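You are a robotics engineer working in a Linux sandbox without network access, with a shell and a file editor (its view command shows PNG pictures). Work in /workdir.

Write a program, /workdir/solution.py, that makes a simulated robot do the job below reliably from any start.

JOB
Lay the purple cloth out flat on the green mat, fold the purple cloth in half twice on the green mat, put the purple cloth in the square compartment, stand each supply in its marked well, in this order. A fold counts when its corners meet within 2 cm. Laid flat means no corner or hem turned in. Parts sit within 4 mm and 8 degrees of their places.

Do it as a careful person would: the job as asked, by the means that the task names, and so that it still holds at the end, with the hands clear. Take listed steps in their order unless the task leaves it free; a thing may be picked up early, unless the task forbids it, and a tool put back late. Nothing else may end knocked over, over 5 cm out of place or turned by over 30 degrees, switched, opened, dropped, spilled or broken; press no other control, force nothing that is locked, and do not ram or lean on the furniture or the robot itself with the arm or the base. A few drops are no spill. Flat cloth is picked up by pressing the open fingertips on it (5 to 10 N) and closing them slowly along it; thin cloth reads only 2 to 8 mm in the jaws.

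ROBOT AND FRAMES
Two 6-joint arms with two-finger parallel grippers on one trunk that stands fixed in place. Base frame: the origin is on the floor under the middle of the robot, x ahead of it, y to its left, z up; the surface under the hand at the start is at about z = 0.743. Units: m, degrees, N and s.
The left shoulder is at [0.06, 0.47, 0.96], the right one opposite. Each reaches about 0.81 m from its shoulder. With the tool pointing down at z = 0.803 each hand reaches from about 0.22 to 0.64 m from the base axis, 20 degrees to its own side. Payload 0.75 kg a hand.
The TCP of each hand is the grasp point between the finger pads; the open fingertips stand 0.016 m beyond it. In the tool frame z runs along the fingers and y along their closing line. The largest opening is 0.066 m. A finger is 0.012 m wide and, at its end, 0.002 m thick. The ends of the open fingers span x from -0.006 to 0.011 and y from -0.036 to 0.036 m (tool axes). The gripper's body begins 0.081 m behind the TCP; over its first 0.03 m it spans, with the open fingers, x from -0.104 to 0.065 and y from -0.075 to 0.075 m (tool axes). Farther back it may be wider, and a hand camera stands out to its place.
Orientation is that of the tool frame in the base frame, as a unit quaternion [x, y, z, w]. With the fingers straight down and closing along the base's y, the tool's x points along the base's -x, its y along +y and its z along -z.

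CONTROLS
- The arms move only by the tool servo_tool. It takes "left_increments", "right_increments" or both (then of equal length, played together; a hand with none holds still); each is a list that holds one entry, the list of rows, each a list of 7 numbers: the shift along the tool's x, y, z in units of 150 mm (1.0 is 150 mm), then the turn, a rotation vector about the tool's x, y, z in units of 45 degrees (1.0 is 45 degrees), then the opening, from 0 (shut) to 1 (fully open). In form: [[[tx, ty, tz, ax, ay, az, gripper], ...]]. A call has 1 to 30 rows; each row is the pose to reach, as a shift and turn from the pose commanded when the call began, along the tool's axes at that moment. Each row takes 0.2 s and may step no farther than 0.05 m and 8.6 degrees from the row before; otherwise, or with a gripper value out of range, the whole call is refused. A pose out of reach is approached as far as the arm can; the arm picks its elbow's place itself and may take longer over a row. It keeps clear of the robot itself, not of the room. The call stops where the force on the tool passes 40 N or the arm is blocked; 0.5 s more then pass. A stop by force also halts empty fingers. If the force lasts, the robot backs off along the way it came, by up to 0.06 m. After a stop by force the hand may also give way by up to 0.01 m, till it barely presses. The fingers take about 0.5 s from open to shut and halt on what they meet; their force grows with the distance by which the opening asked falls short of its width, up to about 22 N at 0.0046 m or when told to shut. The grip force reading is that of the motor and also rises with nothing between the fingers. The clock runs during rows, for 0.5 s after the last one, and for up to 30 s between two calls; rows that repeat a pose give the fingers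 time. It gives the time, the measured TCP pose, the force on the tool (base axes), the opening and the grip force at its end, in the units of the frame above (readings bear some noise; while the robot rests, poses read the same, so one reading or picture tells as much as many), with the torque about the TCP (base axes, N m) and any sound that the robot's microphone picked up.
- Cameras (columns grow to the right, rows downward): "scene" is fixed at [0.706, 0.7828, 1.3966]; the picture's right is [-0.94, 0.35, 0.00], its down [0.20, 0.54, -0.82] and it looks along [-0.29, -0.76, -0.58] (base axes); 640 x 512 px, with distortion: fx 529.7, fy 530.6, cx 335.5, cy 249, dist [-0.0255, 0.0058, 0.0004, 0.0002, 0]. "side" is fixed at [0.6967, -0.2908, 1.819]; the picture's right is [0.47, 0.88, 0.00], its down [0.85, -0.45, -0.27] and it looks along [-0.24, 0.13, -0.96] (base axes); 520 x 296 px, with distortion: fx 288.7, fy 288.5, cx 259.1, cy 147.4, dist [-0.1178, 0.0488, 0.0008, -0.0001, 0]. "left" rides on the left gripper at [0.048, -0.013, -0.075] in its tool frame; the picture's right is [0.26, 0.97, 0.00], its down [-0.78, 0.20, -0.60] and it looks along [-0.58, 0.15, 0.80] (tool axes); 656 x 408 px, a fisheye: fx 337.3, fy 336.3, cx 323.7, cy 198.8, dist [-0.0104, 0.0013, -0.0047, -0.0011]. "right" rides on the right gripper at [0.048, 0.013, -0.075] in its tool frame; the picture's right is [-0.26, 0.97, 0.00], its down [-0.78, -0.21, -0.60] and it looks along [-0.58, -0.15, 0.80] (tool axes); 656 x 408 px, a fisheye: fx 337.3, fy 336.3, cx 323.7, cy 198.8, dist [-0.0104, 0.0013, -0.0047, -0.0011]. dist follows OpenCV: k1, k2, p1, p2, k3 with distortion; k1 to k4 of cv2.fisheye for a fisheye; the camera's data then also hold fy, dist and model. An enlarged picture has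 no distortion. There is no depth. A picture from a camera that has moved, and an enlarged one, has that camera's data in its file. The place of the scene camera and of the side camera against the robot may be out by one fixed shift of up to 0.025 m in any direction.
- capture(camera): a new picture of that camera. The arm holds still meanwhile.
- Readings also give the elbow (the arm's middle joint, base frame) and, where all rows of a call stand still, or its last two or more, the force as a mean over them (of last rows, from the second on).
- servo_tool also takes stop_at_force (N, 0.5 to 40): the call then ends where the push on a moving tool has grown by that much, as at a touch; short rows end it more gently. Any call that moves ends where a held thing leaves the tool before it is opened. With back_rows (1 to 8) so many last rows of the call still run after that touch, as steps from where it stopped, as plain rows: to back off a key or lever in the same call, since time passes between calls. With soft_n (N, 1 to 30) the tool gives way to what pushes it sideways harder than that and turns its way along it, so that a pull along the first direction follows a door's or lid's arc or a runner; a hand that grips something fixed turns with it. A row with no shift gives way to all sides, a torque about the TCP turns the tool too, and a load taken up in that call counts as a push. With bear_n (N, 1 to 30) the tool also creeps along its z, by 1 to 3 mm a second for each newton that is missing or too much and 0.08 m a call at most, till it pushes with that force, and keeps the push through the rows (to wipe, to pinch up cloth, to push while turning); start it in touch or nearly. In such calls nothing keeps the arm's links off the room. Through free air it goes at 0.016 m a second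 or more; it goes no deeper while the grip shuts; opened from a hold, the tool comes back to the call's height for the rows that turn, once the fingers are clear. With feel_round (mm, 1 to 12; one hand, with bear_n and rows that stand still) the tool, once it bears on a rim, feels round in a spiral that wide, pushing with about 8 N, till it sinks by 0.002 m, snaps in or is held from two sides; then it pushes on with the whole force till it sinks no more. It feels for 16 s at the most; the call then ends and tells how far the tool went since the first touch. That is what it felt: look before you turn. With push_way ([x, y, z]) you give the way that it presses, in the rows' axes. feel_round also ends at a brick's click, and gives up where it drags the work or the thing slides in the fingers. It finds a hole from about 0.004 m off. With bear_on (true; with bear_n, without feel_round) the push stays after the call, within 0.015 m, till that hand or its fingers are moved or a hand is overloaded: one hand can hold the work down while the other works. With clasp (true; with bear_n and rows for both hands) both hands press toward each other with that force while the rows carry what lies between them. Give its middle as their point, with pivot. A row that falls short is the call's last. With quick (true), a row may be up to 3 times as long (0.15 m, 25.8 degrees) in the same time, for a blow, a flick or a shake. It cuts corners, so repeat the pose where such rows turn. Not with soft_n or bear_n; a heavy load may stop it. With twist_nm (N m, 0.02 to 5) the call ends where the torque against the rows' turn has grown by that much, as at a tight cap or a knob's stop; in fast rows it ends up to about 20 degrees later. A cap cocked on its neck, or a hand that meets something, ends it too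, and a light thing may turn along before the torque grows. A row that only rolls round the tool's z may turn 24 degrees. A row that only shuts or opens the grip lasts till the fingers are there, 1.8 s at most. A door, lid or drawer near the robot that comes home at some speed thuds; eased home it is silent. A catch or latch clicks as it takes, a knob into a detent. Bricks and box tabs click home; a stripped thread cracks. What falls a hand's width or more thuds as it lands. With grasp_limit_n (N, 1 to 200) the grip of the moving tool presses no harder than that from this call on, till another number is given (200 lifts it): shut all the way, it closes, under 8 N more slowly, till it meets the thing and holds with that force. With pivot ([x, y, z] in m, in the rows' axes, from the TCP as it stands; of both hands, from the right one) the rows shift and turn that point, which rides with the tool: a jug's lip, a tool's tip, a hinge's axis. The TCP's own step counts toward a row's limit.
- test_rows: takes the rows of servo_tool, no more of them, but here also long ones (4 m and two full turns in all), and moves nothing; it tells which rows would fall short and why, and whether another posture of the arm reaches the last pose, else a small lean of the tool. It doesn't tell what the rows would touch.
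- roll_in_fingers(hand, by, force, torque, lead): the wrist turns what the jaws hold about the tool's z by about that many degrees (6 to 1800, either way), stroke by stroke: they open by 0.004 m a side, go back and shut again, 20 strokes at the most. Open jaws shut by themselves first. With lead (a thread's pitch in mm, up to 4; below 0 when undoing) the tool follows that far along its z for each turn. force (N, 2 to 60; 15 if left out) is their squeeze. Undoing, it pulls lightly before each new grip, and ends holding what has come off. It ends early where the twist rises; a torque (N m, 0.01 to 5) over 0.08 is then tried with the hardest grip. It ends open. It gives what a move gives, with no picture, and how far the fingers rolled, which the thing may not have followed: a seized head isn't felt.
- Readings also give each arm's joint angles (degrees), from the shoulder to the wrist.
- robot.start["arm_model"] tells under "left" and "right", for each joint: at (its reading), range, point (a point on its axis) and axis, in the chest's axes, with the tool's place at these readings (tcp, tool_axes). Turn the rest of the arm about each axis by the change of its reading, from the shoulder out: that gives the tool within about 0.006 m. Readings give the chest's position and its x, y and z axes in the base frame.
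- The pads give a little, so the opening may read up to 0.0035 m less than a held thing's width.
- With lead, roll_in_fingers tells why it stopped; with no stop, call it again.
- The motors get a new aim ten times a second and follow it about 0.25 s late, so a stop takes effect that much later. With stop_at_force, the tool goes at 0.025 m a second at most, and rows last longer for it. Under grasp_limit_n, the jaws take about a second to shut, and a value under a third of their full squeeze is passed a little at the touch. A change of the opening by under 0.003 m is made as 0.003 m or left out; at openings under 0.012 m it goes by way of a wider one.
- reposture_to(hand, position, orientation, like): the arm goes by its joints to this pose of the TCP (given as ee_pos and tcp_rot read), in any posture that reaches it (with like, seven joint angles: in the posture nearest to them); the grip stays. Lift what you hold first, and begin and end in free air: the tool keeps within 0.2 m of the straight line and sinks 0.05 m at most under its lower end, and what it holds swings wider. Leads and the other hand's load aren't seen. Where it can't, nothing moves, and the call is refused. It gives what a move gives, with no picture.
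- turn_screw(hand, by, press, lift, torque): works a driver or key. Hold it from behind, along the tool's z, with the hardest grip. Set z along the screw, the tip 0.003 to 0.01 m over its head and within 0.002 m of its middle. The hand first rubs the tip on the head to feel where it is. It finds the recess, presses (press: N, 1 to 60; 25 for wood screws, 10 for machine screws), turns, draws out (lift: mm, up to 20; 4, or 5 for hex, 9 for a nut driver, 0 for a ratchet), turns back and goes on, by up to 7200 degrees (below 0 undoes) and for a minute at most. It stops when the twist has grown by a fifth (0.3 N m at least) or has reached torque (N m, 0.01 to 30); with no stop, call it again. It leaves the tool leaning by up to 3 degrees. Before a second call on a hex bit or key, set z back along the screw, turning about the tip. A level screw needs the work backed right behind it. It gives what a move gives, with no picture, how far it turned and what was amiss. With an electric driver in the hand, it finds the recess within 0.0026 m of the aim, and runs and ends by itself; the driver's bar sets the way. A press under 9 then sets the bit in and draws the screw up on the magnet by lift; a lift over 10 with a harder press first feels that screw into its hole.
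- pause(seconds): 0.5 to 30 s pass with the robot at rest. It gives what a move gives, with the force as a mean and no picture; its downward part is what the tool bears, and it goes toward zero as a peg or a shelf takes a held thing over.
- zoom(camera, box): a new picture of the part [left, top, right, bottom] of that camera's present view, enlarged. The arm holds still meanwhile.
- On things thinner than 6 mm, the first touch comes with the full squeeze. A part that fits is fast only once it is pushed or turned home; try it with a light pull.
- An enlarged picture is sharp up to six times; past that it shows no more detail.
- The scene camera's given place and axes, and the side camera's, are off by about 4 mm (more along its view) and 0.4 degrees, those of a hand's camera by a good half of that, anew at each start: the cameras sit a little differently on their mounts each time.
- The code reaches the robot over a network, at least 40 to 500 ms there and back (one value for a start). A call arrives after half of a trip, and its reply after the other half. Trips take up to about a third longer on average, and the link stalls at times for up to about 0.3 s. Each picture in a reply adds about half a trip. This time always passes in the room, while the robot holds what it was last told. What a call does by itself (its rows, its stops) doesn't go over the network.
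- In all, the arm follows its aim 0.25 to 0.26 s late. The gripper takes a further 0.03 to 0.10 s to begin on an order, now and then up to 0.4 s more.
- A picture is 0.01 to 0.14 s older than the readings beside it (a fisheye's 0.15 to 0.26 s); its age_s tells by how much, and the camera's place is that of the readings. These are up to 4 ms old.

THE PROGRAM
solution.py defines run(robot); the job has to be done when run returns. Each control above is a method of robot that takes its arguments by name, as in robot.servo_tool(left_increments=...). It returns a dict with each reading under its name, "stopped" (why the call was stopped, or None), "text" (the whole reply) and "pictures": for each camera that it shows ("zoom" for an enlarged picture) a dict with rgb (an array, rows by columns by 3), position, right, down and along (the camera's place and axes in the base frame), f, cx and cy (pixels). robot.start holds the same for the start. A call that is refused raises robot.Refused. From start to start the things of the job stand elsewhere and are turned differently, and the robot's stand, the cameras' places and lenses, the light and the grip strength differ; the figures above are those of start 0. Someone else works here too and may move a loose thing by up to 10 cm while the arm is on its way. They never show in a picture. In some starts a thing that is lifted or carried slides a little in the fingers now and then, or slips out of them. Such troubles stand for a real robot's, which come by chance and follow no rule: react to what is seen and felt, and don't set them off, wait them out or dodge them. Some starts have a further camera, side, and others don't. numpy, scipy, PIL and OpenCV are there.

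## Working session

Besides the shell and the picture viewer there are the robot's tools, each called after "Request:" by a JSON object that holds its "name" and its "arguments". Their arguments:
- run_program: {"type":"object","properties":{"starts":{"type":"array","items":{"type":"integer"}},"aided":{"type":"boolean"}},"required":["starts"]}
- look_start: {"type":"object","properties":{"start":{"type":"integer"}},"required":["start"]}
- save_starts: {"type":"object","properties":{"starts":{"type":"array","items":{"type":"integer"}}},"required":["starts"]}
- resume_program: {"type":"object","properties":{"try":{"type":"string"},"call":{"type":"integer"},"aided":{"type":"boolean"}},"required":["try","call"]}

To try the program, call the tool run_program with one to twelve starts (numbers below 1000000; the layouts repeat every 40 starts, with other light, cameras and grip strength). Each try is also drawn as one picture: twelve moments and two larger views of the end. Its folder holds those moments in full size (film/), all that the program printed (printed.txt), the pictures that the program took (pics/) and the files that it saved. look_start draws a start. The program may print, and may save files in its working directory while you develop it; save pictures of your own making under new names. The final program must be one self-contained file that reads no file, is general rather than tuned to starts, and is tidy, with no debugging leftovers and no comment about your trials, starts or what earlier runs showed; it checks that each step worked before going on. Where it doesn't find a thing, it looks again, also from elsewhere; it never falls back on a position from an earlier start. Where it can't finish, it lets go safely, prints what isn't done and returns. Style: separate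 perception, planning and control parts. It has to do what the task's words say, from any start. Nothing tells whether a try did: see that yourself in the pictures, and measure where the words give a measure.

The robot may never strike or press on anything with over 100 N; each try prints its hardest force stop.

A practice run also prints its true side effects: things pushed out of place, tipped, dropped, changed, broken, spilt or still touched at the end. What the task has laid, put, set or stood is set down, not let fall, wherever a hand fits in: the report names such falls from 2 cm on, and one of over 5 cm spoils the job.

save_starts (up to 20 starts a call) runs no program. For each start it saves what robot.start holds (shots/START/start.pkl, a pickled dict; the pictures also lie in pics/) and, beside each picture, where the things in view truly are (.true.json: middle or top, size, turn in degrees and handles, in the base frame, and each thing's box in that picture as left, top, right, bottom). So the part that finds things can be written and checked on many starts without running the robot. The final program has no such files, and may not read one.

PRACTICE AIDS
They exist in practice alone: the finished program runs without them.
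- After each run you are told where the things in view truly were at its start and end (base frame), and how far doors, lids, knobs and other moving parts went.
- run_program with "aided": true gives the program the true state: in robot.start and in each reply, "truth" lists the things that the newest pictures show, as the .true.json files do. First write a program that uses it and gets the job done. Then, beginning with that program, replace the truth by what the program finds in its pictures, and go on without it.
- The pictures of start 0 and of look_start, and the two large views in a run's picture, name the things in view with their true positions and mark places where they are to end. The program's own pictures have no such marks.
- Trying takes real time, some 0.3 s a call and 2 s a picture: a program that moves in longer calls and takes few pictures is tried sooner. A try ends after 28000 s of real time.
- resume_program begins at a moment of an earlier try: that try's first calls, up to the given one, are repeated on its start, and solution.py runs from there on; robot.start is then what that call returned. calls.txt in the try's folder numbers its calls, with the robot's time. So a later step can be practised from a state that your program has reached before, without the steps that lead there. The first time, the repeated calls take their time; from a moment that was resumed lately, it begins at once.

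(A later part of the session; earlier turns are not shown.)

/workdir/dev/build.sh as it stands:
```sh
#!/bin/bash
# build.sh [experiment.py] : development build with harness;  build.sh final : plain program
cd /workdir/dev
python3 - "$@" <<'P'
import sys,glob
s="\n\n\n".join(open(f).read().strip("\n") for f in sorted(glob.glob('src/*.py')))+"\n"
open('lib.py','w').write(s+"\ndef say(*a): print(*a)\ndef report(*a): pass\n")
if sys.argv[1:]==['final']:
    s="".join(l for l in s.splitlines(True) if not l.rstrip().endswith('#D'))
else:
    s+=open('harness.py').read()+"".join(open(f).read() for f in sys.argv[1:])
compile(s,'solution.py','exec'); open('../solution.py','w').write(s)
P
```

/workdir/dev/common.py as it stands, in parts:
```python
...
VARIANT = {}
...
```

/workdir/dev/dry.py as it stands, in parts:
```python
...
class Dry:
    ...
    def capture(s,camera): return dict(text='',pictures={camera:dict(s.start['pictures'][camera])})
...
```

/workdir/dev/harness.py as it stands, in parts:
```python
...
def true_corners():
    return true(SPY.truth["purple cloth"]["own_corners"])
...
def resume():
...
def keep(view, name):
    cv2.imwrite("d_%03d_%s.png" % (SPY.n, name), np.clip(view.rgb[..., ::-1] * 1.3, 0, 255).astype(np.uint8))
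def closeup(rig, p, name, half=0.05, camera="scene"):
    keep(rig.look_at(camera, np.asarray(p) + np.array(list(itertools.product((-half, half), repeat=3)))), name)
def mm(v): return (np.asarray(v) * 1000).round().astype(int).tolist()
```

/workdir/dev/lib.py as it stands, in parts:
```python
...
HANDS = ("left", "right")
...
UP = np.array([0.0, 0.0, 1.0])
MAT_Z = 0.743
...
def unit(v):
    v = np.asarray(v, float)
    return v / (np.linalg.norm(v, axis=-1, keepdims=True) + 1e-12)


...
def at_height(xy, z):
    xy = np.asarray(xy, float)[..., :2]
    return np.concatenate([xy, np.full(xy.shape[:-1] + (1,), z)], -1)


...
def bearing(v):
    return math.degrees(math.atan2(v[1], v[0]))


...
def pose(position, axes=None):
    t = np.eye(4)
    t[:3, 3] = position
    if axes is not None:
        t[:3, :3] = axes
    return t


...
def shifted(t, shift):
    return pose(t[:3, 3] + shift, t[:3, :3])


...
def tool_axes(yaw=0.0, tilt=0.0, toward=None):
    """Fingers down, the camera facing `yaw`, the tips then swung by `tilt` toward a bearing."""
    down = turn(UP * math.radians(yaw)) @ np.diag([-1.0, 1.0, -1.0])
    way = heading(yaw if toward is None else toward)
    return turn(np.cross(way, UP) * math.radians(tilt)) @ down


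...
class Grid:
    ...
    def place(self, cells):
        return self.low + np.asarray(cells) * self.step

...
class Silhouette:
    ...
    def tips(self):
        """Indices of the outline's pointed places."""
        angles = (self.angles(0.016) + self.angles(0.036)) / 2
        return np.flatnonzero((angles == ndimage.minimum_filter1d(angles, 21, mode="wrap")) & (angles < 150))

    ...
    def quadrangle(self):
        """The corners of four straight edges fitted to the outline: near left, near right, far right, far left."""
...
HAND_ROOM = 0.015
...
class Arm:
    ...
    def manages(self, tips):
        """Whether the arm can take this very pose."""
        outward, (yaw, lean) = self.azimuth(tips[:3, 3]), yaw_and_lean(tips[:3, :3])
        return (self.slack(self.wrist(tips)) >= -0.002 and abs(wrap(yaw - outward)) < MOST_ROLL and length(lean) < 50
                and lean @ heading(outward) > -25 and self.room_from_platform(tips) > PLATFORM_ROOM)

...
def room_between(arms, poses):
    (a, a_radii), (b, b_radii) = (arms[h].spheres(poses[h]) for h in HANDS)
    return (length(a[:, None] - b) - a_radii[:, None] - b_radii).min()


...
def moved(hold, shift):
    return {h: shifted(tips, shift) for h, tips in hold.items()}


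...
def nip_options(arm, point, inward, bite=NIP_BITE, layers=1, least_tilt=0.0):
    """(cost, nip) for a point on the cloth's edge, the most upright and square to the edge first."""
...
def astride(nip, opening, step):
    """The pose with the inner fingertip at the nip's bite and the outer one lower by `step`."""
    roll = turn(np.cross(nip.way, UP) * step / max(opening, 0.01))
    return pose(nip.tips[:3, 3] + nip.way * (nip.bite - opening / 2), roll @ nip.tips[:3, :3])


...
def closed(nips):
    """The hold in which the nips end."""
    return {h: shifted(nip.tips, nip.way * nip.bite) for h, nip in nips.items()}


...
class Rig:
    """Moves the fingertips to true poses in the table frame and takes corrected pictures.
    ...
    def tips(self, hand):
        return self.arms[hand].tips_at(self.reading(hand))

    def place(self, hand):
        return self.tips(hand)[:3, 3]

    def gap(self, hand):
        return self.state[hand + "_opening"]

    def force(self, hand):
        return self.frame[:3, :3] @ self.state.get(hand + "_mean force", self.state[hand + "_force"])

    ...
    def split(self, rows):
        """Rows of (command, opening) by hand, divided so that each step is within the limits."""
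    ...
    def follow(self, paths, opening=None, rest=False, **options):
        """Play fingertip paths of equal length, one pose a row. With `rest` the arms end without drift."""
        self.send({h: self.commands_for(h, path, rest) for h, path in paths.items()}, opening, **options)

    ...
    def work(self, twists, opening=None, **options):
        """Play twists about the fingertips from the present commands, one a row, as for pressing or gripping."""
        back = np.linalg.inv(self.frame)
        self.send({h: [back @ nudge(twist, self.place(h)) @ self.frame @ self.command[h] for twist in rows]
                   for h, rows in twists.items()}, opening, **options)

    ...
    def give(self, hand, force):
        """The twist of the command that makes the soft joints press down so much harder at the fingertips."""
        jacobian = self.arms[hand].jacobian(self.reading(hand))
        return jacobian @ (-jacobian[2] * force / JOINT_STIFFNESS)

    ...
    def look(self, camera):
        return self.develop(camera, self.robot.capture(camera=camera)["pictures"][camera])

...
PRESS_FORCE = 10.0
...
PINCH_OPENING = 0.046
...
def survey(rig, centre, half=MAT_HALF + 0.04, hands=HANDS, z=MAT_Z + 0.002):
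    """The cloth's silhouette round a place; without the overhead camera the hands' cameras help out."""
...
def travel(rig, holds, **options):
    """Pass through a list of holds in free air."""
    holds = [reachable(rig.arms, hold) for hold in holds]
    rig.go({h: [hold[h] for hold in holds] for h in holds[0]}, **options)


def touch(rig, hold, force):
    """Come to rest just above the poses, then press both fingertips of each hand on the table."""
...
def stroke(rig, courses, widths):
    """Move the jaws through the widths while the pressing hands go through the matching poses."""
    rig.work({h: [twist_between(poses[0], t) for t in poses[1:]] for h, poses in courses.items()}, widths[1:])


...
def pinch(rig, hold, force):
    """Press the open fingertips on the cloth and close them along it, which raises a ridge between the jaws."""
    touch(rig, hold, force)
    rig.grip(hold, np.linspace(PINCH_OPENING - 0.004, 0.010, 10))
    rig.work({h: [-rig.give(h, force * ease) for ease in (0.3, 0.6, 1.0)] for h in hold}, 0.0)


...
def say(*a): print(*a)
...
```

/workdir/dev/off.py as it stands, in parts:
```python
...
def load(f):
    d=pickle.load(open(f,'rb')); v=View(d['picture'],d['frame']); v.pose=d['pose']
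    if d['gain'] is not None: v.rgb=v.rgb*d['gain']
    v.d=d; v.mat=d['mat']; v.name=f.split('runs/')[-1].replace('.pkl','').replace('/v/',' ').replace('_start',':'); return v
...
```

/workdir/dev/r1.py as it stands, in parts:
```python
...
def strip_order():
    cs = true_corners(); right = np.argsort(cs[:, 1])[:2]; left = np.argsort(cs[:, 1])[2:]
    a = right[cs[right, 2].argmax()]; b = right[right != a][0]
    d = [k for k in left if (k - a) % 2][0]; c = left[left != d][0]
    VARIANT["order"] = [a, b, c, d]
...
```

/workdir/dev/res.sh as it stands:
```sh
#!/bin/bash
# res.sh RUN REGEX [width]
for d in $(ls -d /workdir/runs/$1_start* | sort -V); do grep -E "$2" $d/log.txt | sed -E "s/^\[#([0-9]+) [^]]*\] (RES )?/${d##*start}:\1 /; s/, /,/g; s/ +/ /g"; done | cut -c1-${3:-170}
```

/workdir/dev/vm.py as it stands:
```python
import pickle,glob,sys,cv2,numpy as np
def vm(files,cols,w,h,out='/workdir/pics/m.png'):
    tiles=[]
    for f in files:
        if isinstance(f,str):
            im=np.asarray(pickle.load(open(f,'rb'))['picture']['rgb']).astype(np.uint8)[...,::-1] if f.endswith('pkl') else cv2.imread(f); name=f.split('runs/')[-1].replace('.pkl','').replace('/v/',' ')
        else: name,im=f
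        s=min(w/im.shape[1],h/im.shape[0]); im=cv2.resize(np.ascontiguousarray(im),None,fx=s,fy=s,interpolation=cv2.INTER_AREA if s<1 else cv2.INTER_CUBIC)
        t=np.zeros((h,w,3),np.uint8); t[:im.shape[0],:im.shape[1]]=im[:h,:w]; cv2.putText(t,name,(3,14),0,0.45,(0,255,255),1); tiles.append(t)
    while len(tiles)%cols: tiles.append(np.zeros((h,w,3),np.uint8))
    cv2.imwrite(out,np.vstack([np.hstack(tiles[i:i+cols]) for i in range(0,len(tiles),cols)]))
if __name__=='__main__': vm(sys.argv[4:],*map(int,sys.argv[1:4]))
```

```bash
cd /workdir/dev; cut -c1-110 ../runs/040*/log.txt; grep -n "RES\|CHECK" ../runs/038_start257/log.txt | sed -n 1,30p | cut -c1-90
```

```text
[#0 182s r522] RESUME /workdir/runs/038_start257/log.pkl
[#2 184s r525] CHECKPOINT resumed
[#8 193s r547]   step [(16.6, -0.5), (9.8, -0.1)]
[#9 194s r554]   step [(12.0, -0.4), (16.2, 0.1)]
[#10 195s r557]   step [(14.5, 0.0), (13.5, 0.1)]
[#11 196s r562]   step [(13.9, 0.0), (13.3, 0.1)]
[#12 197s r567]   step [(14.1, 0.0), (17.8, -0.1)]
[#12 197s r567]   force {'l': [-1.2, -0.4, 4.1], 'r': [0.9, 0.8, 1.5]} [array([-2.8,  7.6, 14.1]), array([-1.1
[#13 197s r568] RES touch [46.2, 46.2] d 136 z [4, 1] T -1 [[-165, 86, -1], [-170, 86, -3], [168, 82, -3], [17
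[#15 205s r637] RES shut [5.0, 3.3] d 135 z [4, 1] T 1 [[-149, 86, -1], [-154, 86, -3], [152, 85, -3], [154, 8
[#17 206s r650] RES eased [4.3, 3.3] d 135 z [4, 2] T 1 [[-150, 87, -2], [-155, 87, -4], [152, 84, -3], [153, 
[#19 209s r682] RES up [2.3, 3.3] d 124 z [176, 176] T 0 [[-34, 72, -144], [-38, 34, -175], [33, 28, -175], [1
[#21 215s r752] RES swung [2.3, 3.3] d 127 z [177, 175] T 5 [[2, 80, -147], [29, 14, -177], [78, -20, -175], [
[#25 226s r839] RES released 111 [[6, 43, 4], [-47, -43, 1], [31, -52, 1], [9, 53, 1]]
[#26 226s r841] CHECKPOINT F2
[#26 226s r841] END
3:[#20 24s r42] CHECKPOINT cal
4:[#20 24s r42] RES cams ['scene', 'side']
5:[#22 24s r44] RES case 1.0 [0, 1, 0.0]
9:[#34 39s r87] RES nipped [('l', 2.3, 22, 0)]
10:[#43 56s r156] RES 0 after trail: area 0.40 open 0.39 corners(mm, mat) [[-63, -93, 1], 
16:[#53 73s r230] RES nipped [('l', 2.0, 26, 28), ('r', 2.3, 22, 21)]
17:[#55 78s r263] RES  taut 0.265 4.9 [0.0017, 0.0023]
18:[#62 91s r322] RES 1 after hem: area 1.02 open 0.97 corners(mm, mat) [[178, -153, 5], [
24:[#73 111s r400] RES   smoothed 0 [[4, 1, 4, 2], [3, 3, 2, 2]] [331, 327, 333, 337] open
30:[#82 125s r449] RES squared 11 0
31:[#85 128s r462] RES   shear 7 6 [[3, 2, 2, 1], [2, 2, 2, 2]] [334, 331, 337, 337]
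35:[#92 140s r492] RES squared 5 -1
36:[#95 144s r504] RES   shear 1 2 [[2, 2, 2, 1], [2, 2, 2, 2]] [336, 336, 339, 338]
37:[#95 144s r504] CHECKPOINT flat
38:[#95 144s r505] RES tilts [0, 0] [442, -28, 743]
43:[#105 162s r569] RES pinch 1 8.0 [2.6, 2.3] [[-151, -166], [152, -171], [153, 168], [-1
44:[#107 164s r584] RES hanging [2.6, 2.3] [[-7, -166, -151], [15, -166, -152], [6, 166, -
45:[#109 167s r602] RES hanging [2.6, 2.0] [[0, -164, -151], [18, -164, -155], [6, 169, -1
46:[#111 173s r648] RES draped [[0, 5, 3, 1], [1, 3, 4, 1]]
47:[#117 181s r666] CHECKPOINT F1
48:[#117 181s r666] RES fold1 [340, 169, 336, 169] [[3, 5, 2, 1], [3, 2, 3, 2]]
49:[#118 181s r667] RES released [[-1, 6, 3, 1], [1, 3, 4, 1]]
50:[#119 181s r669] RES tilts [22, 4] [393, -68, 743]
56:[#133 199s r785] RES pinch 2 15.0 [3.6, 3.3] [[-151, 80], [-155, 81], [150, 88], [152, 
57:[#135 202s r820] RES hanging [3.6, 3.3] [[-23, 89, -145], [15, 85, -156], [16, 88, -153
58:[#137 207s r898] RES hanging [3.0, 3.3] [[3, 99, -139], [13, 94, -153], [14, 98, -149],
59:[#139 213s r957] RES draped 11 [[4, 1, 4], [-7, -2, 3], [0, 1, 3], [3, 1, 1]]
60:[#145 221s r981] CHECKPOINT F2
61:[#145 221s r981] RES fold2 [173, 173, 166, 166] [[6, 4, 4, 3], [3, 2, 2, 2]]
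62:[#146 221s r983] RES released 10 [[4, 1, 4], [-6, -2, 3], [0, 1, 3], [3, 1, 1]]
```

```bash
cd /workdir/dev; sed -n '/^def nip_edge/,/^def release/p;/^def fold_over/,/^def drag_into/p' old/src_run034/75_cloth_moves.py | head -75; grep -n "FINGER_STEP =\|_BITE =" old/src_run034/*.py; sed -n '/^def second_fold(/,/^def line_up/p' old/src_run034/77_cloth_steps.py | head -32; sed -n '/^def second_fold_nips/,/^$/p' old/src_run034/50_cloth_plan.py
```

```text
def nip_edge(rig, nips, shape):
    """Check the cloth's edge from close by and nip it; gives the hold, or None if the cloth is no longer there."""
    widths = np.linspace(max(nip.bite for nip in nips.values()) + 0.008, GATHERED_GAP, 7)
    hover = {h: astride(nip, widths[0], FINGER_STEP[nip.layers]) for h, nip in nips.items()}
    travel(rig, [moved(hover, UP * 0.09), moved(hover, UP * 0.035)], opening=widths[0], rest=True)
    aimed = {}
    for h, nip in nips.items():
        view = rig.look(h)
        if not shape.agrees_with(view, nip.tips[:3, 3]):
            say("RES DISAGREE", h)  #D
            return None
        offset = edge_offset(view, nip.tips[:3, 3] + UP * 0.002 * nip.layers, nip.way)
        say("  edge", h, offset and mm(offset))  #D
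        aimed[h] = nip._replace(tips=shifted(nip.tips, nip.way * np.clip(offset or 0.0, -0.015, 0.015 / nip.layers ** 3)))
    courses = {h: [astride(nip, w, FINGER_STEP[nip.layers]) for w in widths] for h, nip in aimed.items()}
    touch(rig, {h: poses[0] for h, poses in courses.items()}, PRESS_FORCE)
    stroke(rig, courses, widths)
    rig.push({h: [nip.way * 0.003 + rig.give(h, UP * PRESS_FORCE * ease) for ease in (0.3, 0.5, 0.7, 1.0)]
              for h, nip in nips.items()}, [GATHERED_GAP, 0.0])
    return closed(aimed)


def release(rig, hold, outward):
def fold_over(rig, hold, way, hem, cornered, layers):
    """Drag the far end of the held cloth to `hem`, then carry the held end over along `way` and lay it there.

    `cornered` names the hands that hold the cloth beside its corners.
    """
    sense = np.sign(np.cross(UP, way) @ line_of(hold))
    end = placed(hold, hem - way * FLAP, wrap(bearing(way) + 90 * sense - bearing(line_of(hold))))
    stages = [moved(hold, UP * 0.07), moved(end, UP * 0.18 - way * 0.2)]
    for back, up, reach in ((0.135, 0.135, 0.06), (0.065, 0.085, 0.04), (0.028, 0.04, 0.024)):
        travel(rig, stages + [moved(end, UP * up - way * back)], pace=0.025, rest=True)
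        if not holding(rig, hold):
            raise Setback("the cloth slipped from the fingers")
        stages, (end, way) = [], aim_landing(rig, end, way, MAT_Z + 0.002 * layers, reach, cornered)
    end = moved(end, UP * (0.005 + 0.003 * layers))
    travel(rig, [moved(end, UP * 0.012 - way * 0.006), end], pace=0.02, rest=True)
    stacked(rig, "laid %s" % err(rig, end), way, True)  #D
    release(rig, end, dict.fromkeys(HANDS, way))
    stacked(rig, "released", way)  #D
    park(rig, [h for h in HANDS if h not in cornered])
    sweep(rig, [(at_height(end[h][:3, 3] + way * FLAP, MAT_Z + 0.001 * layers), -way, SWEEP_BITE) for h in cornered])
    stacked(rig, "swept", way)  #D


def drag_into(rig, hold, compartment, flap):
old/src_run034/50_cloth_plan.py:11:NIP_BITE = 0.022
old/src_run034/50_cloth_plan.py:14:SWEEP_BITE = 0.04
old/src_run034/75_cloth_moves.py:8:FINGER_STEP = {1: 0.00045, 2: 0.0013, 4: 0.002}
def second_fold(rig, shape, mat):
    """Fold the right end over to the left one; gives the new silhouette."""
    for _ in range(5):
        corners = shape.quadrangle()
        nips = second_fold_nips(rig.arms, corners)
        hold = pick_up(rig, nips, shape)
        if hold and both_layers(rig, hold, nips):
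            way = unit(at_height(corners[0] + corners[3] - corners[1] - corners[2], 0.0))
            end = at_height((corners[0] + corners[3]) / 2, MAT_Z)
            fold_over(rig, hold, way, end - way * (end[1] - mat[1] - 0.005) / way[1], {"right": CORNER_INSET}, 2)
            return survey(rig, mat)
        if hold:
            put_back(rig, hold, nips)
        shape = survey(rig, mat)
    raise Setback("both layers of the cloth could not be picked up")


def stow_cloth(rig, shape, mat):
    """Slide the folded cloth in front of the compartment and draw it in; gives its silhouette there."""
    for _ in range(6):
        compartment = survey_case(rig, mat) @ pose(COMPARTMENT)
        before = np.clip(carry(compartment, [0.0, 0.255, 0.0])[:2], mat[:2] - MAT_HALF + 0.1, mat[:2] + MAT_HALF - 0.1)
        corners = shape.quadrangle()
        swing = turn_between(corners, compartment)
        if abs(swing) > 5 or (np.abs(shape.centre - before) > [0.012, 0.025]).any():
            slide(rig, shape, before, swing)
            stacked(rig, "slid", heading(-90.0))  #D
        else:
            bite = VARIANT["bite"]
            options = end_options(rig.arms["right"], corners, 1, 2, shape.sides()[1] / 2 + VARIANT["aside"], bite=bite, layers=4)
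            hold = pick_up(rig, {"right": options[0][1]}, shape)
            if hold:
def second_fold_nips(arms, corners):
    """Nips on both ends of the folded cloth's right edge: the right hand upright, the left leaning away from it."""
    kind = dict(layers=2)
    right = end_options(arms["right"], corners, 2, 1, **kind)[:3]
    pairs = (best_pair(arms, [end_options(arms["left"], corners, 1, 2, least_tilt=tilt, **kind)[:8], right])
             for tilt in (0, 20, 26, 32, 38))
    return next(filter(None, pairs), None)
```

```bash
cd /workdir/dev; for d in ../runs/03[01347]_start*; do awk '/CHECKPOINT (F1|resumed)/{f=1} f&&/RES (nipped|lifted|both|released|corner|spat)/' $d/log.txt | sed -E "s/^\[#([0-9]+) [^]]*\] (RES )?/${d##*runs\/}:\1 /; s/, /,/g; s/_start/_/" | cut -c1-120 | head -9; done | head -90
```

```text
030_10:21 nipped [('l',1.9,22,0),('r',1.5,22,0)]
030_10:35 released [[1,-2,12,1],[-3,5,10,1]]
031_13:14 nipped [('l',1.7,22,0),('r',2.3,22,0)]
031_13:28 released [[13,-11,24,1],[8,12,1,1]]
033_47:200 released 36 [[11,4,6],[13,9,11],[-15,-10,1],[-9,-3,4]]
033_51:281 released 18 [[11,0,6],[-6,1,6],[-7,-2,1],[2,0,2]]
033_52:192 nipped [('l',2.4,22,30)]
033_81:243 released 46 [[10,4,6],[11,4,8],[-28,-19,1],[6,11,1]]
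033_82:219 nipped [('l',2.4,22,16)]
033_84:188 nipped [('l',2.1,22,25)]
033_84:223 spatula 0.0 [[-20,-41,-34],[17,-50,-10]]
033_86:252 nipped [('l',1.7,22,26)]
033_86:293 spatula 2.1 [[11,-45,-37],[-39,-4,-14]]
033_86:309 released 183 [[30,-29,6],[31,-21,13],[33,-41,25],[-94,90,19]]
033_88:186 nipped [('l',2.2,23,36)]
033_88:216 spatula 1.5 [[-10,-36,-20],[-11,-9,9]]
033_88:235 released [[-5,-9,4,2],[151,-157,16,13]]
033_96:199 nipped [('l',2.5,22,34)]
033_96:210 spatula 3.4 [[-53,-25,7],[19,-27,46]]
033_96:227 released 82 [[-14,-13,1],[-18,20,4],[10,37,1],[21,-44,1]]
034_120:251 released 68 [[7,21,19],[6,4,3],[-25,16,1],[13,-40,2]]
034_120:265 nipped [('r',2.8,30,0)]
034_121:168 released 48 [[7,14,9],[-11,13,4],[-13,2,3],[16,-27,1]]
034_121:180 nipped [('r',3.0,30,0)]
034_122:229 released 57 [[13,19,10],[8,17,6],[-25,2,1],[4,-37,4]]
034_122:242 nipped [('r',6.9,30,0)]
034_123:175 released 175 [[-77,-93,12],[8,60,8],[5,49,1],[63,-17,1]]
034_123:209 nipped [('r',0.0,30,0)]
034_123:226 nipped [('r',1.8,30,0)]
034_124:173 released 60 [[0,25,17],[11,-2,4],[-26,7,1],[15,-31,1]]
034_124:187 nipped [('r',2.9,30,0)]
034_127:200 released 52 [[-20,-2,8],[6,18,8],[29,-19,2],[-16,5,1]]
034_127:212 nipped [('r',3.2,30,0)]
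034_137:173 released [[23,65,6,1],[158,100,1,1]]
034_137:200 nipped [('r',1.4,30,0)]
```

```bash
cd /workdir/dev; cat > x.py <<'P'
def experiment(robot):
    rig, mat = resume(); shape = survey(rig, mat); strip_order(); o = VARIANT["order"]
    q = at_height(shape.quadrangle(), MAT_Z); along = unit(q[0] - q[1]); inward = np.cross(along, UP)
    nips = {"left": nip_options(rig.arms["left"], q[0] - along * 0.012, inward, 0.025)[0][1]._replace(step=0.002),
            "right": nip_options(rig.arms["right"], q[1] + along * 0.012, inward, 0.032)[0][1]._replace(step=0.002)}
    def tell(tag, pic=True):
        if pic: closeup(rig, nips["left"].tips[:3, 3] + inward * 0.012 + UP * 0.008, tag, 0.025)
        rig.robot.capture(camera="side")
        cs = true_corners(); A = np.array([inward, UP]).T
        say("RES", tag, [(round(rig.gap(h) * 1000, 1), round(rig.force(h)[2]), mm((rig.place(h) - nips[h].tips[:3, 3]) @ A), mm((cs[k] - nips[h].tips[:3, 3]) @ A)) for h, k in (("left", [o[3], o[2]]), ("right", [o[0], o[1]]))])
    widths = np.array([0.040, 0.035, 0.030, 0.026, 0.022, 0.018, 0.0145, 0.011, 0.008])
    hover = {h: astride(nip, widths[0], nip.step) for h, nip in nips.items()}
    travel(rig, [moved(hover, UP * 0.09), moved(hover, UP * 0.035)], opening=widths[0], rest=True)
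    courses = {h: [astride(nip, w, nip.step) for w in widths] for h, nip in nips.items()}
    touch(rig, {h: p[0] for h, p in courses.items()}, PRESS_FORCE); tell("touch")
    for a, b in ((0, 4), (4, 6), (6, 8)):
        stroke(rig, {h: p[a:b + 1] for h, p in courses.items()}, widths[a:b + 1]); tell("w%d" % (widths[b] * 1000))
    stroke(rig, {h: p[::-1] for h, p in courses.items()}, widths[::-1]); tell("reopened")
    stroke(rig, courses, widths); tell("again")
    rig.work({h: [np.pad(nip.way * 0.003, (0, 3)) - rig.give(h, PRESS_FORCE * ease) for ease in (0.3, 0.5, 0.7, 1.0)] for h, nip in nips.items()}, [widths[-1], 0.0]); tell("shut")
    travel(rig, [moved(closed(nips), UP * 0.025)], opening=0.0, pace=0.014); tell("lifted")
P
./build.sh common.py r1.py x.py
```

```text
(no output)
```

Request:
{"name": "resume_program", "arguments": {"try": "038_start257", "call": 119, "aided": true}}

```text
start 257: the program ran to its end; ended at 212 s after 33 calls; force stops 0; side effects: kit crepe is still touched; picture: runs/041_start257/film.png
truly, at the start (base frame, m): purple cloth middle [0.533, 0.312, 0.766], its own corners [[0.482, 0.407, 0.741], [0.488, 0.288, 0.741], [0.468, 0.223, 0.741], [0.558, 0.383, 0.756]], 18% lying open; green mat top [0.425, -0.04, 0.743], turned -90.0 degrees; square compartment top [0.452, -0.395, 0.745], turned -90.0 degrees; small foam ball middle [0.276, 0.293, 0.762], turned -73.0 degrees; small glue pot middle [0.319, 0.213, 0.761], turned 55.0 degrees; blue pin tube middle [0.369, 0.327, 0.764], turned 68.0 degrees; red ribbon roll middle [0.388, 0.434, 0.755], turned 10.0 degrees; gold thread bobbin middle [0.379, 0.236, 0.76], turned 75.0 degrees
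truly, at the end (base frame, m): purple cloth middle [0.391, -0.059, 0.749], its own corners [[0.338, -0.217, 0.773], [0.334, -0.223, 0.775], [0.33, 0.103, 0.783], [0.312, 0.1, 0.745]], 49% lying open; green mat top [0.425, -0.04, 0.743], turned -90.0 degrees; square compartment top [0.452, -0.395, 0.745], turned -90.0 degrees; small foam ball middle [0.276, 0.293, 0.762], turned -73.0 degrees; small glue pot middle [0.319, 0.213, 0.761], turned 55.0 degrees; blue pin tube middle [0.369, 0.327, 0.764], turned 68.0 degrees; red ribbon roll middle [0.388, 0.434, 0.755], turned 10.0 degrees; gold thread bobbin middle [0.379, 0.236, 0.76], turned 75.0 degrees; wooden kit case middle [0.41, -0.395, 0.752], turned -90.0 degrees
```

```bash
cd /workdir/dev; ./res.sh 041 "RES|Error|Trace" 190; tail -1 ../runs/041*/log.txt; python3 vm.py 4 380 340 ../runs/041*/d_*.png
```

```text
257:0 RESUME /workdir/runs/040_start257/log.pkl
257:10 touch [(39.9,12,[4,1],[[3,5],[3,1]]),(40.3,15,[13,1],[[2,2],[3,1]])]
257:13 w22 [(22.1,11,[12,1],[[4,7],[2,1]]),(20.8,18,[20,1],[[10,4],[10,3]])]
257:16 w14 [(13.2,17,[17,1],[[12,14],[11,1]]),(14.5,24,[26,1],[[19,4],[24,13]])]
257:20 w8 [(7.6,6,[21,1],[[17,14],[18,0]]),(7.3,5,[32,1],[[28,4],[33,13]])]
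257:23 reopened [(40.3,2,[10,1],[[17,12],[18,1]]),(39.9,3,[17,1],[[15,8],[28,13]])]
257:27 again [(7.9,4,[22,1],[[19,14],[23,0]]),(10.6,4,[31,1],[[25,10],[30,14]])]
257:30 shut [(2.3,0,[25,3],[[23,16],[21,1]]),(8.9,3,[34,2],[[28,10],[33,14]])]
257:33 lifted [(2.3,-1,[27,26],[[27,40],[9,2]]),(8.9,-2,[32,21],[[28,32],[31,30]])]
[#33 212s r163] END
```

View /workdir/pics/m.png

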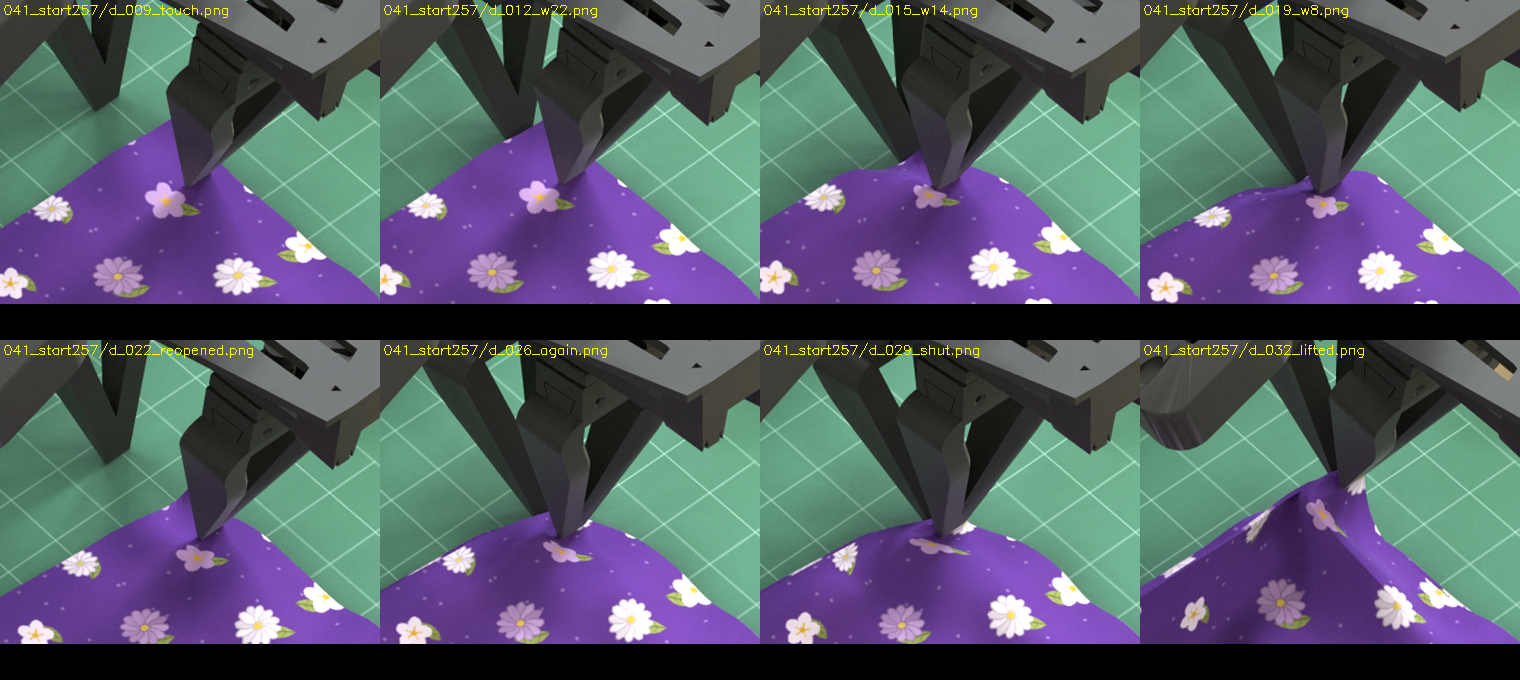

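```bash
cd /workdir/dev; sed -n '/^def tool_axes/,/^def yaw_and_lean/p;/^def swung/,/^$/p' src/10_geometry.py; sed -n 83,136p src/40_arm.py; cat > /tmp/x.py <<'P'
import pickle,numpy as np
from lib import *
c=pickle.load(open('/workdir/runs/038_start257/ck_F1.pkl','rb'))
class R: start=c['start']
rig=Rig(R); rig.__dict__.update(c['rig'])
for h in HANDS: rig.arms[h].__dict__.update(c['arms'][h])
L,Rr=rig.arms['left'],rig.arms['right']
for y in (-0.09,-0.07,-0.05,-0.03):
  for x in (0.31,0.33,0.35,0.37,0.39):
    T=[t for t in range(20,51,2) if L.manages(pose([x+0.01,y,MAT_Z+0.005],tool_axes(0.0,t)))]
    U=[t for t in range(-10,40,2) if Rr.manages(pose([x+0.15,y,MAT_Z],tool_axes(0.0,t)))]
    V=[t for t in U if T and room_between(rig.arms,{'left':pose([x+0.02,y,MAT_Z+0.005],tool_axes(0.0,min(T[-1],46))),'right':pose([x+0.15,y,MAT_Z],tool_axes(0.0,t))})>HAND_ROOM]
    print(y,x,T[:1],T[-1:],U[:1],U[-1:],V[-1:])
P
python3 - < /tmp/x.py
```

```text
def tool_axes(yaw=0.0, tilt=0.0, toward=None):
    """Fingers down, the camera facing `yaw`, the tips then swung by `tilt` toward a bearing."""
    down = turn(UP * math.radians(yaw)) @ np.diag([-1.0, 1.0, -1.0])
    way = heading(yaw if toward is None else toward)
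    return turn(np.cross(way, UP) * math.radians(tilt)) @ down


def swung(tips, toward, degrees):
def swung(tips, toward, degrees):
    """The pose turned about its fingertips so that they point more toward a bearing."""
    """The pose turned about its fingertips so that they point more toward a bearing."""
    return pose(tips[:3, 3], turn(np.cross(heading(toward), UP) * math.radians(degrees)) @ tips[:3, :3])
    return pose(tips[:3, 3], turn(np.cross(heading(toward), UP) * math.radians(degrees)) @ tips[:3, :3])



def tilt_of(axis):
    """The angle between a unit vector and the vertical, in degrees."""
    return math.degrees(math.acos(min(abs(axis[2]), 1.0)))


def yaw_and_lean(axes):
    def wrist(self, tips):
        """Where the joint readings have the wrist at this fingertip pose."""
        return carry(self.reading_for(tips), [0.0, 0.0, -self.hand])

    def slack(self, wrists):
        """How much farther out the wrist could be, given the arm's length and the shoulder's range."""
        out = wrists - self.shoulder
        r, z = length(out[..., :2]), out[..., 2]
        from_elbow = np.hypot(r - self.upper * math.cos(LOWEST_ELBOW), z - self.upper * math.sin(LOWEST_ELBOW))
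        low = z < r * math.tan(LOWEST_ELBOW)
        return np.minimum(self.reach - np.hypot(r, z), np.where(low, self.fore - from_elbow, 1.0))

    def within_reach(self, tips, toward=None, most=80.0):
        """The pose with its tips swung toward a bearing just as far as the reach demands; or None."""
        point, wrist = tips[:3, 3], self.wrist(tips)
        if self.slack(wrist) >= -0.002:
            return tips
        hinge = np.cross(heading(self.azimuth(point) if toward is None else toward), UP)
        swings = turn(np.radians(np.arange(0.0, most + 0.1, 0.5))[:, None] * hinge)
        backs = swings @ tips[:3, 2] * -(self.hand + TIP[2])
        best = 0
        for _ in range(2):
            best = np.minimum(self.slack(wrist + backs - backs[best]), 0.0).argmax()
            found = pose(point, swings[best] @ tips[:3, :3])
            wrist = self.wrist(found)
        return found if self.slack(wrist) >= -0.002 else None

    def reaching(self, point, yaw=None, least_tilt=0.0):
        """A fingertip pose in free air, at the point or else as near to it as the arm gets."""
        outward = self.azimuth(point)
        axes = tool_axes(outward if yaw is None else yaw, least_tilt, outward)
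        most = np.interp(point[2] - MAT_Z, [0.0, 0.12], [42.0, 68.0]) - least_tilt
        for short in np.arange(0.0, 0.5, 0.005):
            found = self.within_reach(pose(point - short * heading(outward), axes), most=max(most, 0.0))
            if found is not None:
                return self.off_platform(found)
        raise Setback("a place is out of reach")

    def level_pose(self, point, yaw, least_tilt=0.0):
        """A pose with both fingertips at the point's height that the arm reaches, clear of its platform; or None."""
        outward = self.azimuth(point)
        tips = self.within_reach(pose(point, tool_axes(yaw, least_tilt)), outward + wrap(yaw - outward, 180.0),
                                 43.0 - least_tilt)
        if tips is None or abs(wrap(yaw - outward)) > MOST_ROLL:
            return None
        tips = self.off_platform(tips, 180.0 + wrap(yaw, 180.0))
        return tips if self.room_from_platform(tips) > PLATFORM_ROOM else None

    def manages(self, tips):
        """Whether the arm can take this very pose."""
        outward, (yaw, lean) = self.azimuth(tips[:3, 3]), yaw_and_lean(tips[:3, :3])
        return (self.slack(self.wrist(tips)) >= -0.002 and abs(wrap(yaw - outward)) < MOST_ROLL and length(lean) < 50
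                and lean @ heading(outward) > -25 and self.room_from_platform(tips) > PLATFORM_ROOM)

-0.09 0.31 [20] [40] [-10] [38] [18]
-0.09 0.33 [20] [48] [-6] [38] [22]
-0.09 0.35 [26] [50] [-2] [38] [22]
-0.09 0.37 [38] [44] [4] [38] [20]
-0.09 0.39 [] [] [10] [38] []
-0.07 0.31 [20] [40] [-6] [38] [18]
-0.07 0.33 [20] [48] [-2] [38] [22]
-0.07 0.35 [20] [50] [4] [38] [22]
-0.07 0.37 [20] [50] [8] [38] [22]
-0.07 0.39 [24] [50] [14] [38] [20]
-0.05 0.31 [20] [40] [-2] [38] [18]
-0.05 0.33 [20] [48] [4] [38] [22]
-0.05 0.35 [20] [50] [8] [38] [22]
-0.05 0.37 [20] [50] [14] [38] [22]
-0.05 0.39 [20] [50] [20] [38] [22]
-0.03 0.31 [20] [40] [4] [38] [18]
-0.03 0.33 [20] [48] [10] [38] [22]
-0.03 0.35 [20] [50] [16] [38] [22]
-0.03 0.37 [20] [50] [22] [38] [22]
-0.03 0.39 [20] [50] [28] [38] []
```

```bash
cd /workdir/dev; cat > x.py <<'P'
def experiment(robot):
    rig, mat = resume(); shape = survey(rig, mat); strip_order(); o = VARIANT["order"]
    q = at_height(shape.quadrangle(), MAT_Z); M, C = (q[0] + q[1]) / 2, (q[2] + q[3]) / 2; inward = unit(C - M); side = np.cross(UP, inward)
    A = np.array([inward, side, UP]).T
    hold = {"left": pose(M + inward * 0.016, tool_axes(bearing(inward), 41.0)), "right": pose(C - inward * 0.015, tool_axes(bearing(inward), 4.0))}
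    def tell(tag):
        keep(rig.look("left"), tag + "L"); closeup(rig, M + inward * 0.03 + UP * 0.015, tag, 0.04)
        say("RES", tag, [round(rig.gap(h) * 1000, 1) for h in hold], round(rig.force("left")[2]), mm((rig.place("left") - M) @ A), mm((true_corners()[o] - M) @ A))
    L = lambda x, y, z: pose(M + A @ [x, y, z], hold["left"][:3, :3])
    travel(rig, [moved(hold, UP * 0.09), moved(hold, UP * 0.03)], opening=PINCH_OPENING, rest=True)
    pinch(rig, hold, 15.0); tell("pinched")
    travel(rig, [moved(hold, UP * 0.022)], pace=0.01); tell("raised")
    rig.follow({"left": [L(0.016, 0, 0.022), L(0.012, 0, 0.022), L(0.0, 0, 0.022), L(-0.016, 0, 0.02), L(-0.018, 0.012, 0.015), L(-0.018, 0.022, 0.009)]}, [0.02, 0.044], rest=True); tell("out")
    rig.follow({"left": [L(x, 0.022, 0.009) for x in np.linspace(-0.012, 0.014, 5)]}, rest=True); tell("in")
    widths = np.linspace(0.044, 0.0, 8)[1:]
    rig.follow({"left": [L(0.014, w / 2, 0.009) for w in widths]}, widths, rest=True); tell("shut")
    up = {"left": L(0.014, 0.0, 0.06), "right": shifted(hold["right"], UP * 0.07)}
    travel(rig, [up], pace=0.02); tell("up")
P
./build.sh common.py r1.py x.py
```

```text
(no output)
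```

Request:
{"name": "resume_program", "arguments": {"try": "038_start257", "call": 119, "aided": true}}

```text
start 257: the program ran to its end; ended at 215 s after 32 calls; force stops 0; side effects: kit crepe is still touched; picture: runs/042_start257/film.png
truly, at the start (base frame, m): purple cloth middle [0.533, 0.312, 0.766], its own corners [[0.482, 0.407, 0.741], [0.488, 0.288, 0.741], [0.468, 0.223, 0.741], [0.558, 0.383, 0.756]], 18% lying open; green mat top [0.425, -0.04, 0.743], turned -90.0 degrees; square compartment top [0.452, -0.395, 0.745], turned -90.0 degrees; small foam ball middle [0.276, 0.293, 0.762], turned -73.0 degrees; small glue pot middle [0.319, 0.213, 0.761], turned 55.0 degrees; blue pin tube middle [0.369, 0.327, 0.764], turned 68.0 degrees; red ribbon roll middle [0.388, 0.434, 0.755], turned 10.0 degrees; gold thread bobbin middle [0.379, 0.236, 0.76], turned 75.0 degrees
truly, at the end (base frame, m): purple cloth middle [0.394, -0.059, 0.771], its own corners [[0.328, -0.188, 0.744], [0.322, -0.173, 0.744], [0.307, 0.053, 0.748], [0.307, 0.052, 0.744]], 36% lying open; green mat top [0.425, -0.04, 0.743], turned -90.0 degrees; square compartment top [0.452, -0.395, 0.745], turned -90.0 degrees; small foam ball middle [0.276, 0.293, 0.762], turned -73.0 degrees; small glue pot middle [0.319, 0.213, 0.761], turned 55.0 degrees; blue pin tube middle [0.369, 0.327, 0.764], turned 68.0 degrees; red ribbon roll middle [0.388, 0.434, 0.755], turned 10.0 degrees; gold thread bobbin middle [0.379, 0.236, 0.76], turned 75.0 degrees; wooden kit case middle [0.41, -0.395, 0.752], turned -90.0 degrees
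```

```bash
cd /workdir/dev; ./res.sh 042 "RES|Error|Trace|REPLY" 190; tail -1 ../runs/042*/log.txt; python3 vm.py 4 420 300 ../runs/042*/d_*.png
```

```text
257:0 RESUME /workdir/runs/041_start257/log.pkl
257:13 REPLY servo_tool ['stopped in row 10 (left hand): the held thing left the tool; the commanded pose is now the measured one']
257:17 pinched [4.0,2.6] 0 [20,-4,9] [[3,-138,1],[8,-153,1],[-1,150,1],[-1,150,4]]
257:20 raised [4.0,2.6] -3 [19,-3,36] [[3,-133,1],[8,-149,1],[-4,143,1],[-3,144,4]]
257:23 out [43.9,2.6] 0 [-14,17,22] [[4,-132,1],[8,-148,1],[-3,142,1],[-3,143,4]]
257:26 in [43.9,2.6] 0 [18,13,33] [[4,-132,1],[8,-148,1],[-3,142,1],[-3,142,4]]
257:29 shut [4.0,2.6] 0 [17,-6,32] [[4,-132,1],[8,-147,1],[-3,141,1],[-2,142,4]]
257:32 up [4.0,2.6] -3 [16,-5,79] [[17,-112,1],[22,-127,1],[4,113,1],[4,114,5]]
[#32 215s r158] END
```

View /workdir/pics/m.png

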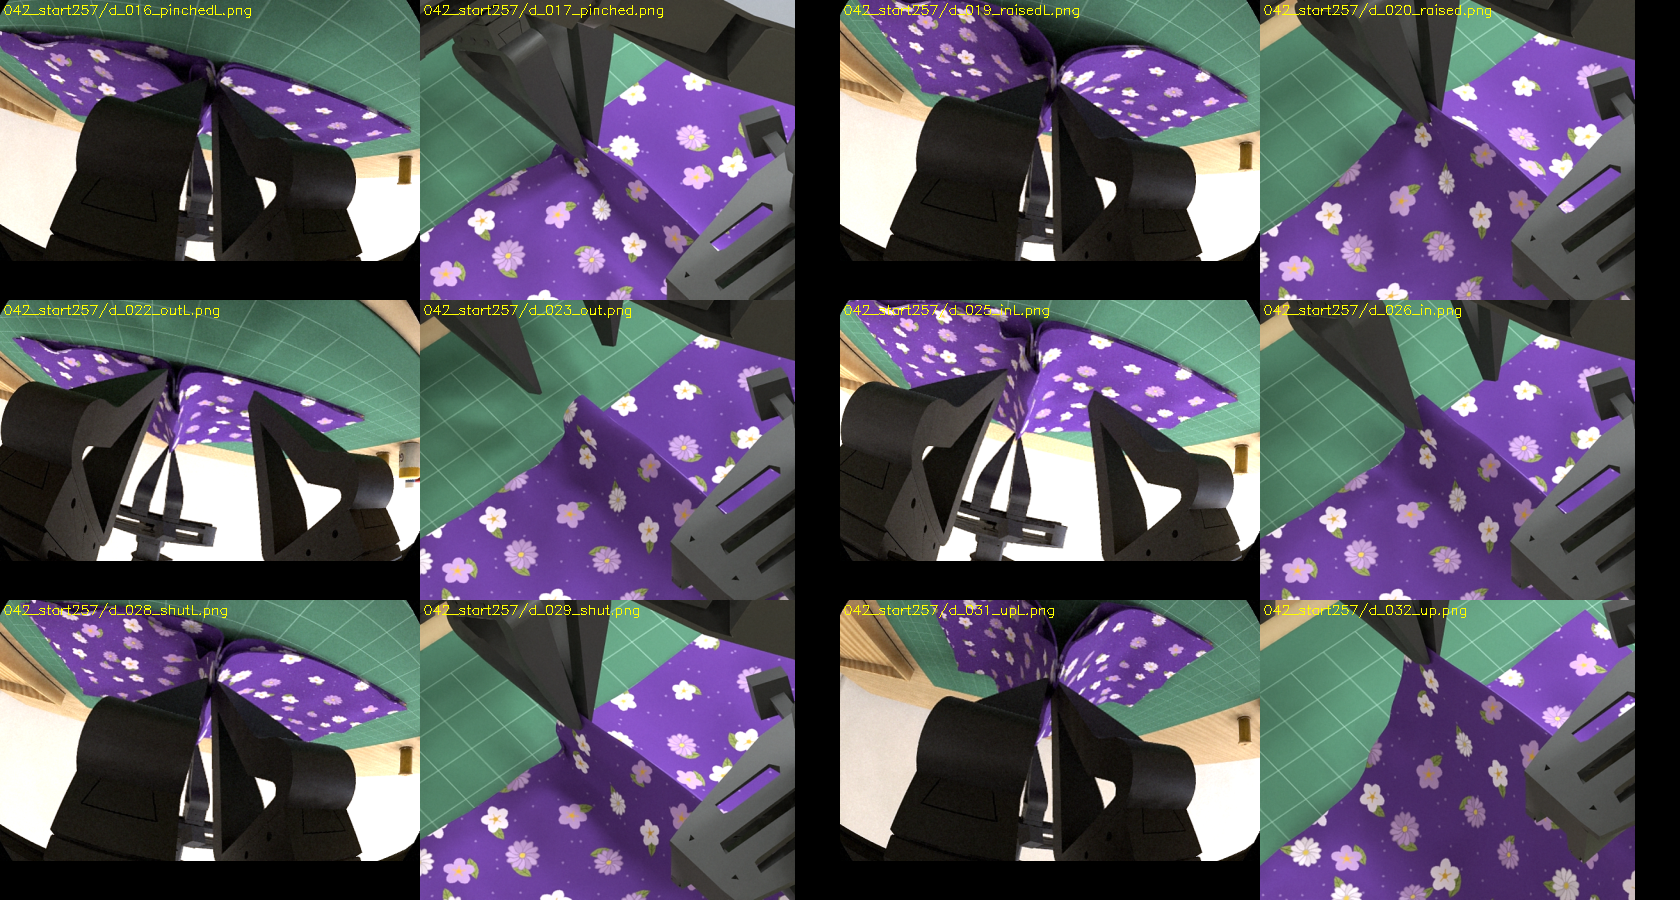

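```bash
cd /workdir/dev; cat > /tmp/x.py <<'P'
import pickle,numpy as np
E=pickle.load(open('/workdir/runs/042_start257/log.pkl','rb'))
for n,name,kw,r in E:
    if name=='servo_tool' and n>=10:
        print(n,r['time'],r['left_ee_pos'],r['left_joint angles'],r['left_force'],len(kw.get('left_increments',[[]])[0]),[l[:230] for l in r['text'].split('\n') if l and not l.startswith(("time", "left_", "right_", "chest", "stops so", "taken"))])
P
python3 - < /tmp/x.py
```

```text
10 194.4 [0.319, -0.0485, 0.7568] [75.1, 57.7, 0.0, 63.0, -42.9, 59.1, 97.3] [-1.5, 5.1, 13.7] 1 ["left joints allow a turn about the tool's z of: [120.0, -70.0]"]
11 195.3 [0.3188, -0.0486, 0.7567] [75.2, 58.1, 0.0, 62.2, -42.9, 60.1, 97.3] [-1.5, 4.1, 12.6] 1 ["left joints allow a turn about the tool's z of: [120.0, -70.0]"]
12 196.1 [0.3188, -0.0489, 0.7566] [75.2, 58.4, 0.0, 61.5, -42.5, 60.5, 96.8] [-1.2, 7.4, 16.0] 1 ["left joints allow a turn about the tool's z of: [120.0, -70.0]"]
13 200.1 [0.3206, -0.0495, 0.7572] [75.0, 58.4, 0.0, 61.3, -42.5, 60.4, 96.9] [0.4, -1.8, 2.7] 10 ["left joints allow a turn about the tool's z of: [130.0, -70.0]", "right joints allow a turn about the tool's z of: [130.0, -220.0]", 'stopped in row 10 (left hand): the held thing left the tool; the commanded pose is now the measured one']
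14 201.5 [0.3207, -0.0495, 0.7568] [75.0, 58.4, 0.0, 61.4, -42.4, 60.3, 96.8] [1.8, -2.5, 9.6] 1 ["left joints allow a turn about the tool's z of: [120.0, -70.0]", "right joints allow a turn about the tool's z of: [130.0, -220.0]"]
15 202.7 [0.3232, -0.0506, 0.7592] [75.0, 58.4, 0.0, 61.3, -43.4, 60.4, 96.8] [-0.1, 3.8, 0.2] 3 ["left joints allow a turn about the tool's z of: [130.0, -70.0]", "right joints allow a turn about the tool's z of: [130.0, -220.0]"]
18 204.3 [0.3225, -0.0502, 0.7864] [75.0, 54.2, 0.0, 64.1, -43.4, 60.1, 96.7] [2.9, -8.6, -3.1] 2 ["left joints allow a turn about the tool's z of: [150.0, -70.0]", "right joints allow a turn about the tool's z of: [130.0, -220.0]"]
21 207.2 [0.2893, -0.0295, 0.7725] [78.1, 51.0, 0.0, 74.1, -45.8, 57.7, 104.5] [-0.2, 0.4, -0.3] 8 ["left joints allow a turn about the tool's z of: [50.0, -50.0]"]
24 209.7 [0.3217, -0.033, 0.7836] [74.7, 51.1, 0.0, 71.5, -45.9, 56.5, 100.9] [-0.4, -1.0, 0.3] 7 ["left joints allow a turn about the tool's z of: [130.0, -70.0]"]
27 212.7 [0.3209, -0.053, 0.7819] [75.3, 55.0, 0.0, 63.6, -43.7, 59.8, 97.4] [-1.7, 6.3, 0.3] 9 ["left joints allow a turn about the tool's z of: [130.0, -70.0]"]
30 214.6 [0.3184, -0.0521, 0.8286] [75.3, 49.6, 0.0, 64.5, -41.6, 62.7, 93.7] [2.4, -7.3, -3.3] 3 ["left joints allow a turn about the tool's z of: [260.0, -80.0]", "right joints allow a turn about the tool's z of: [130.0, -220.0]"]
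```

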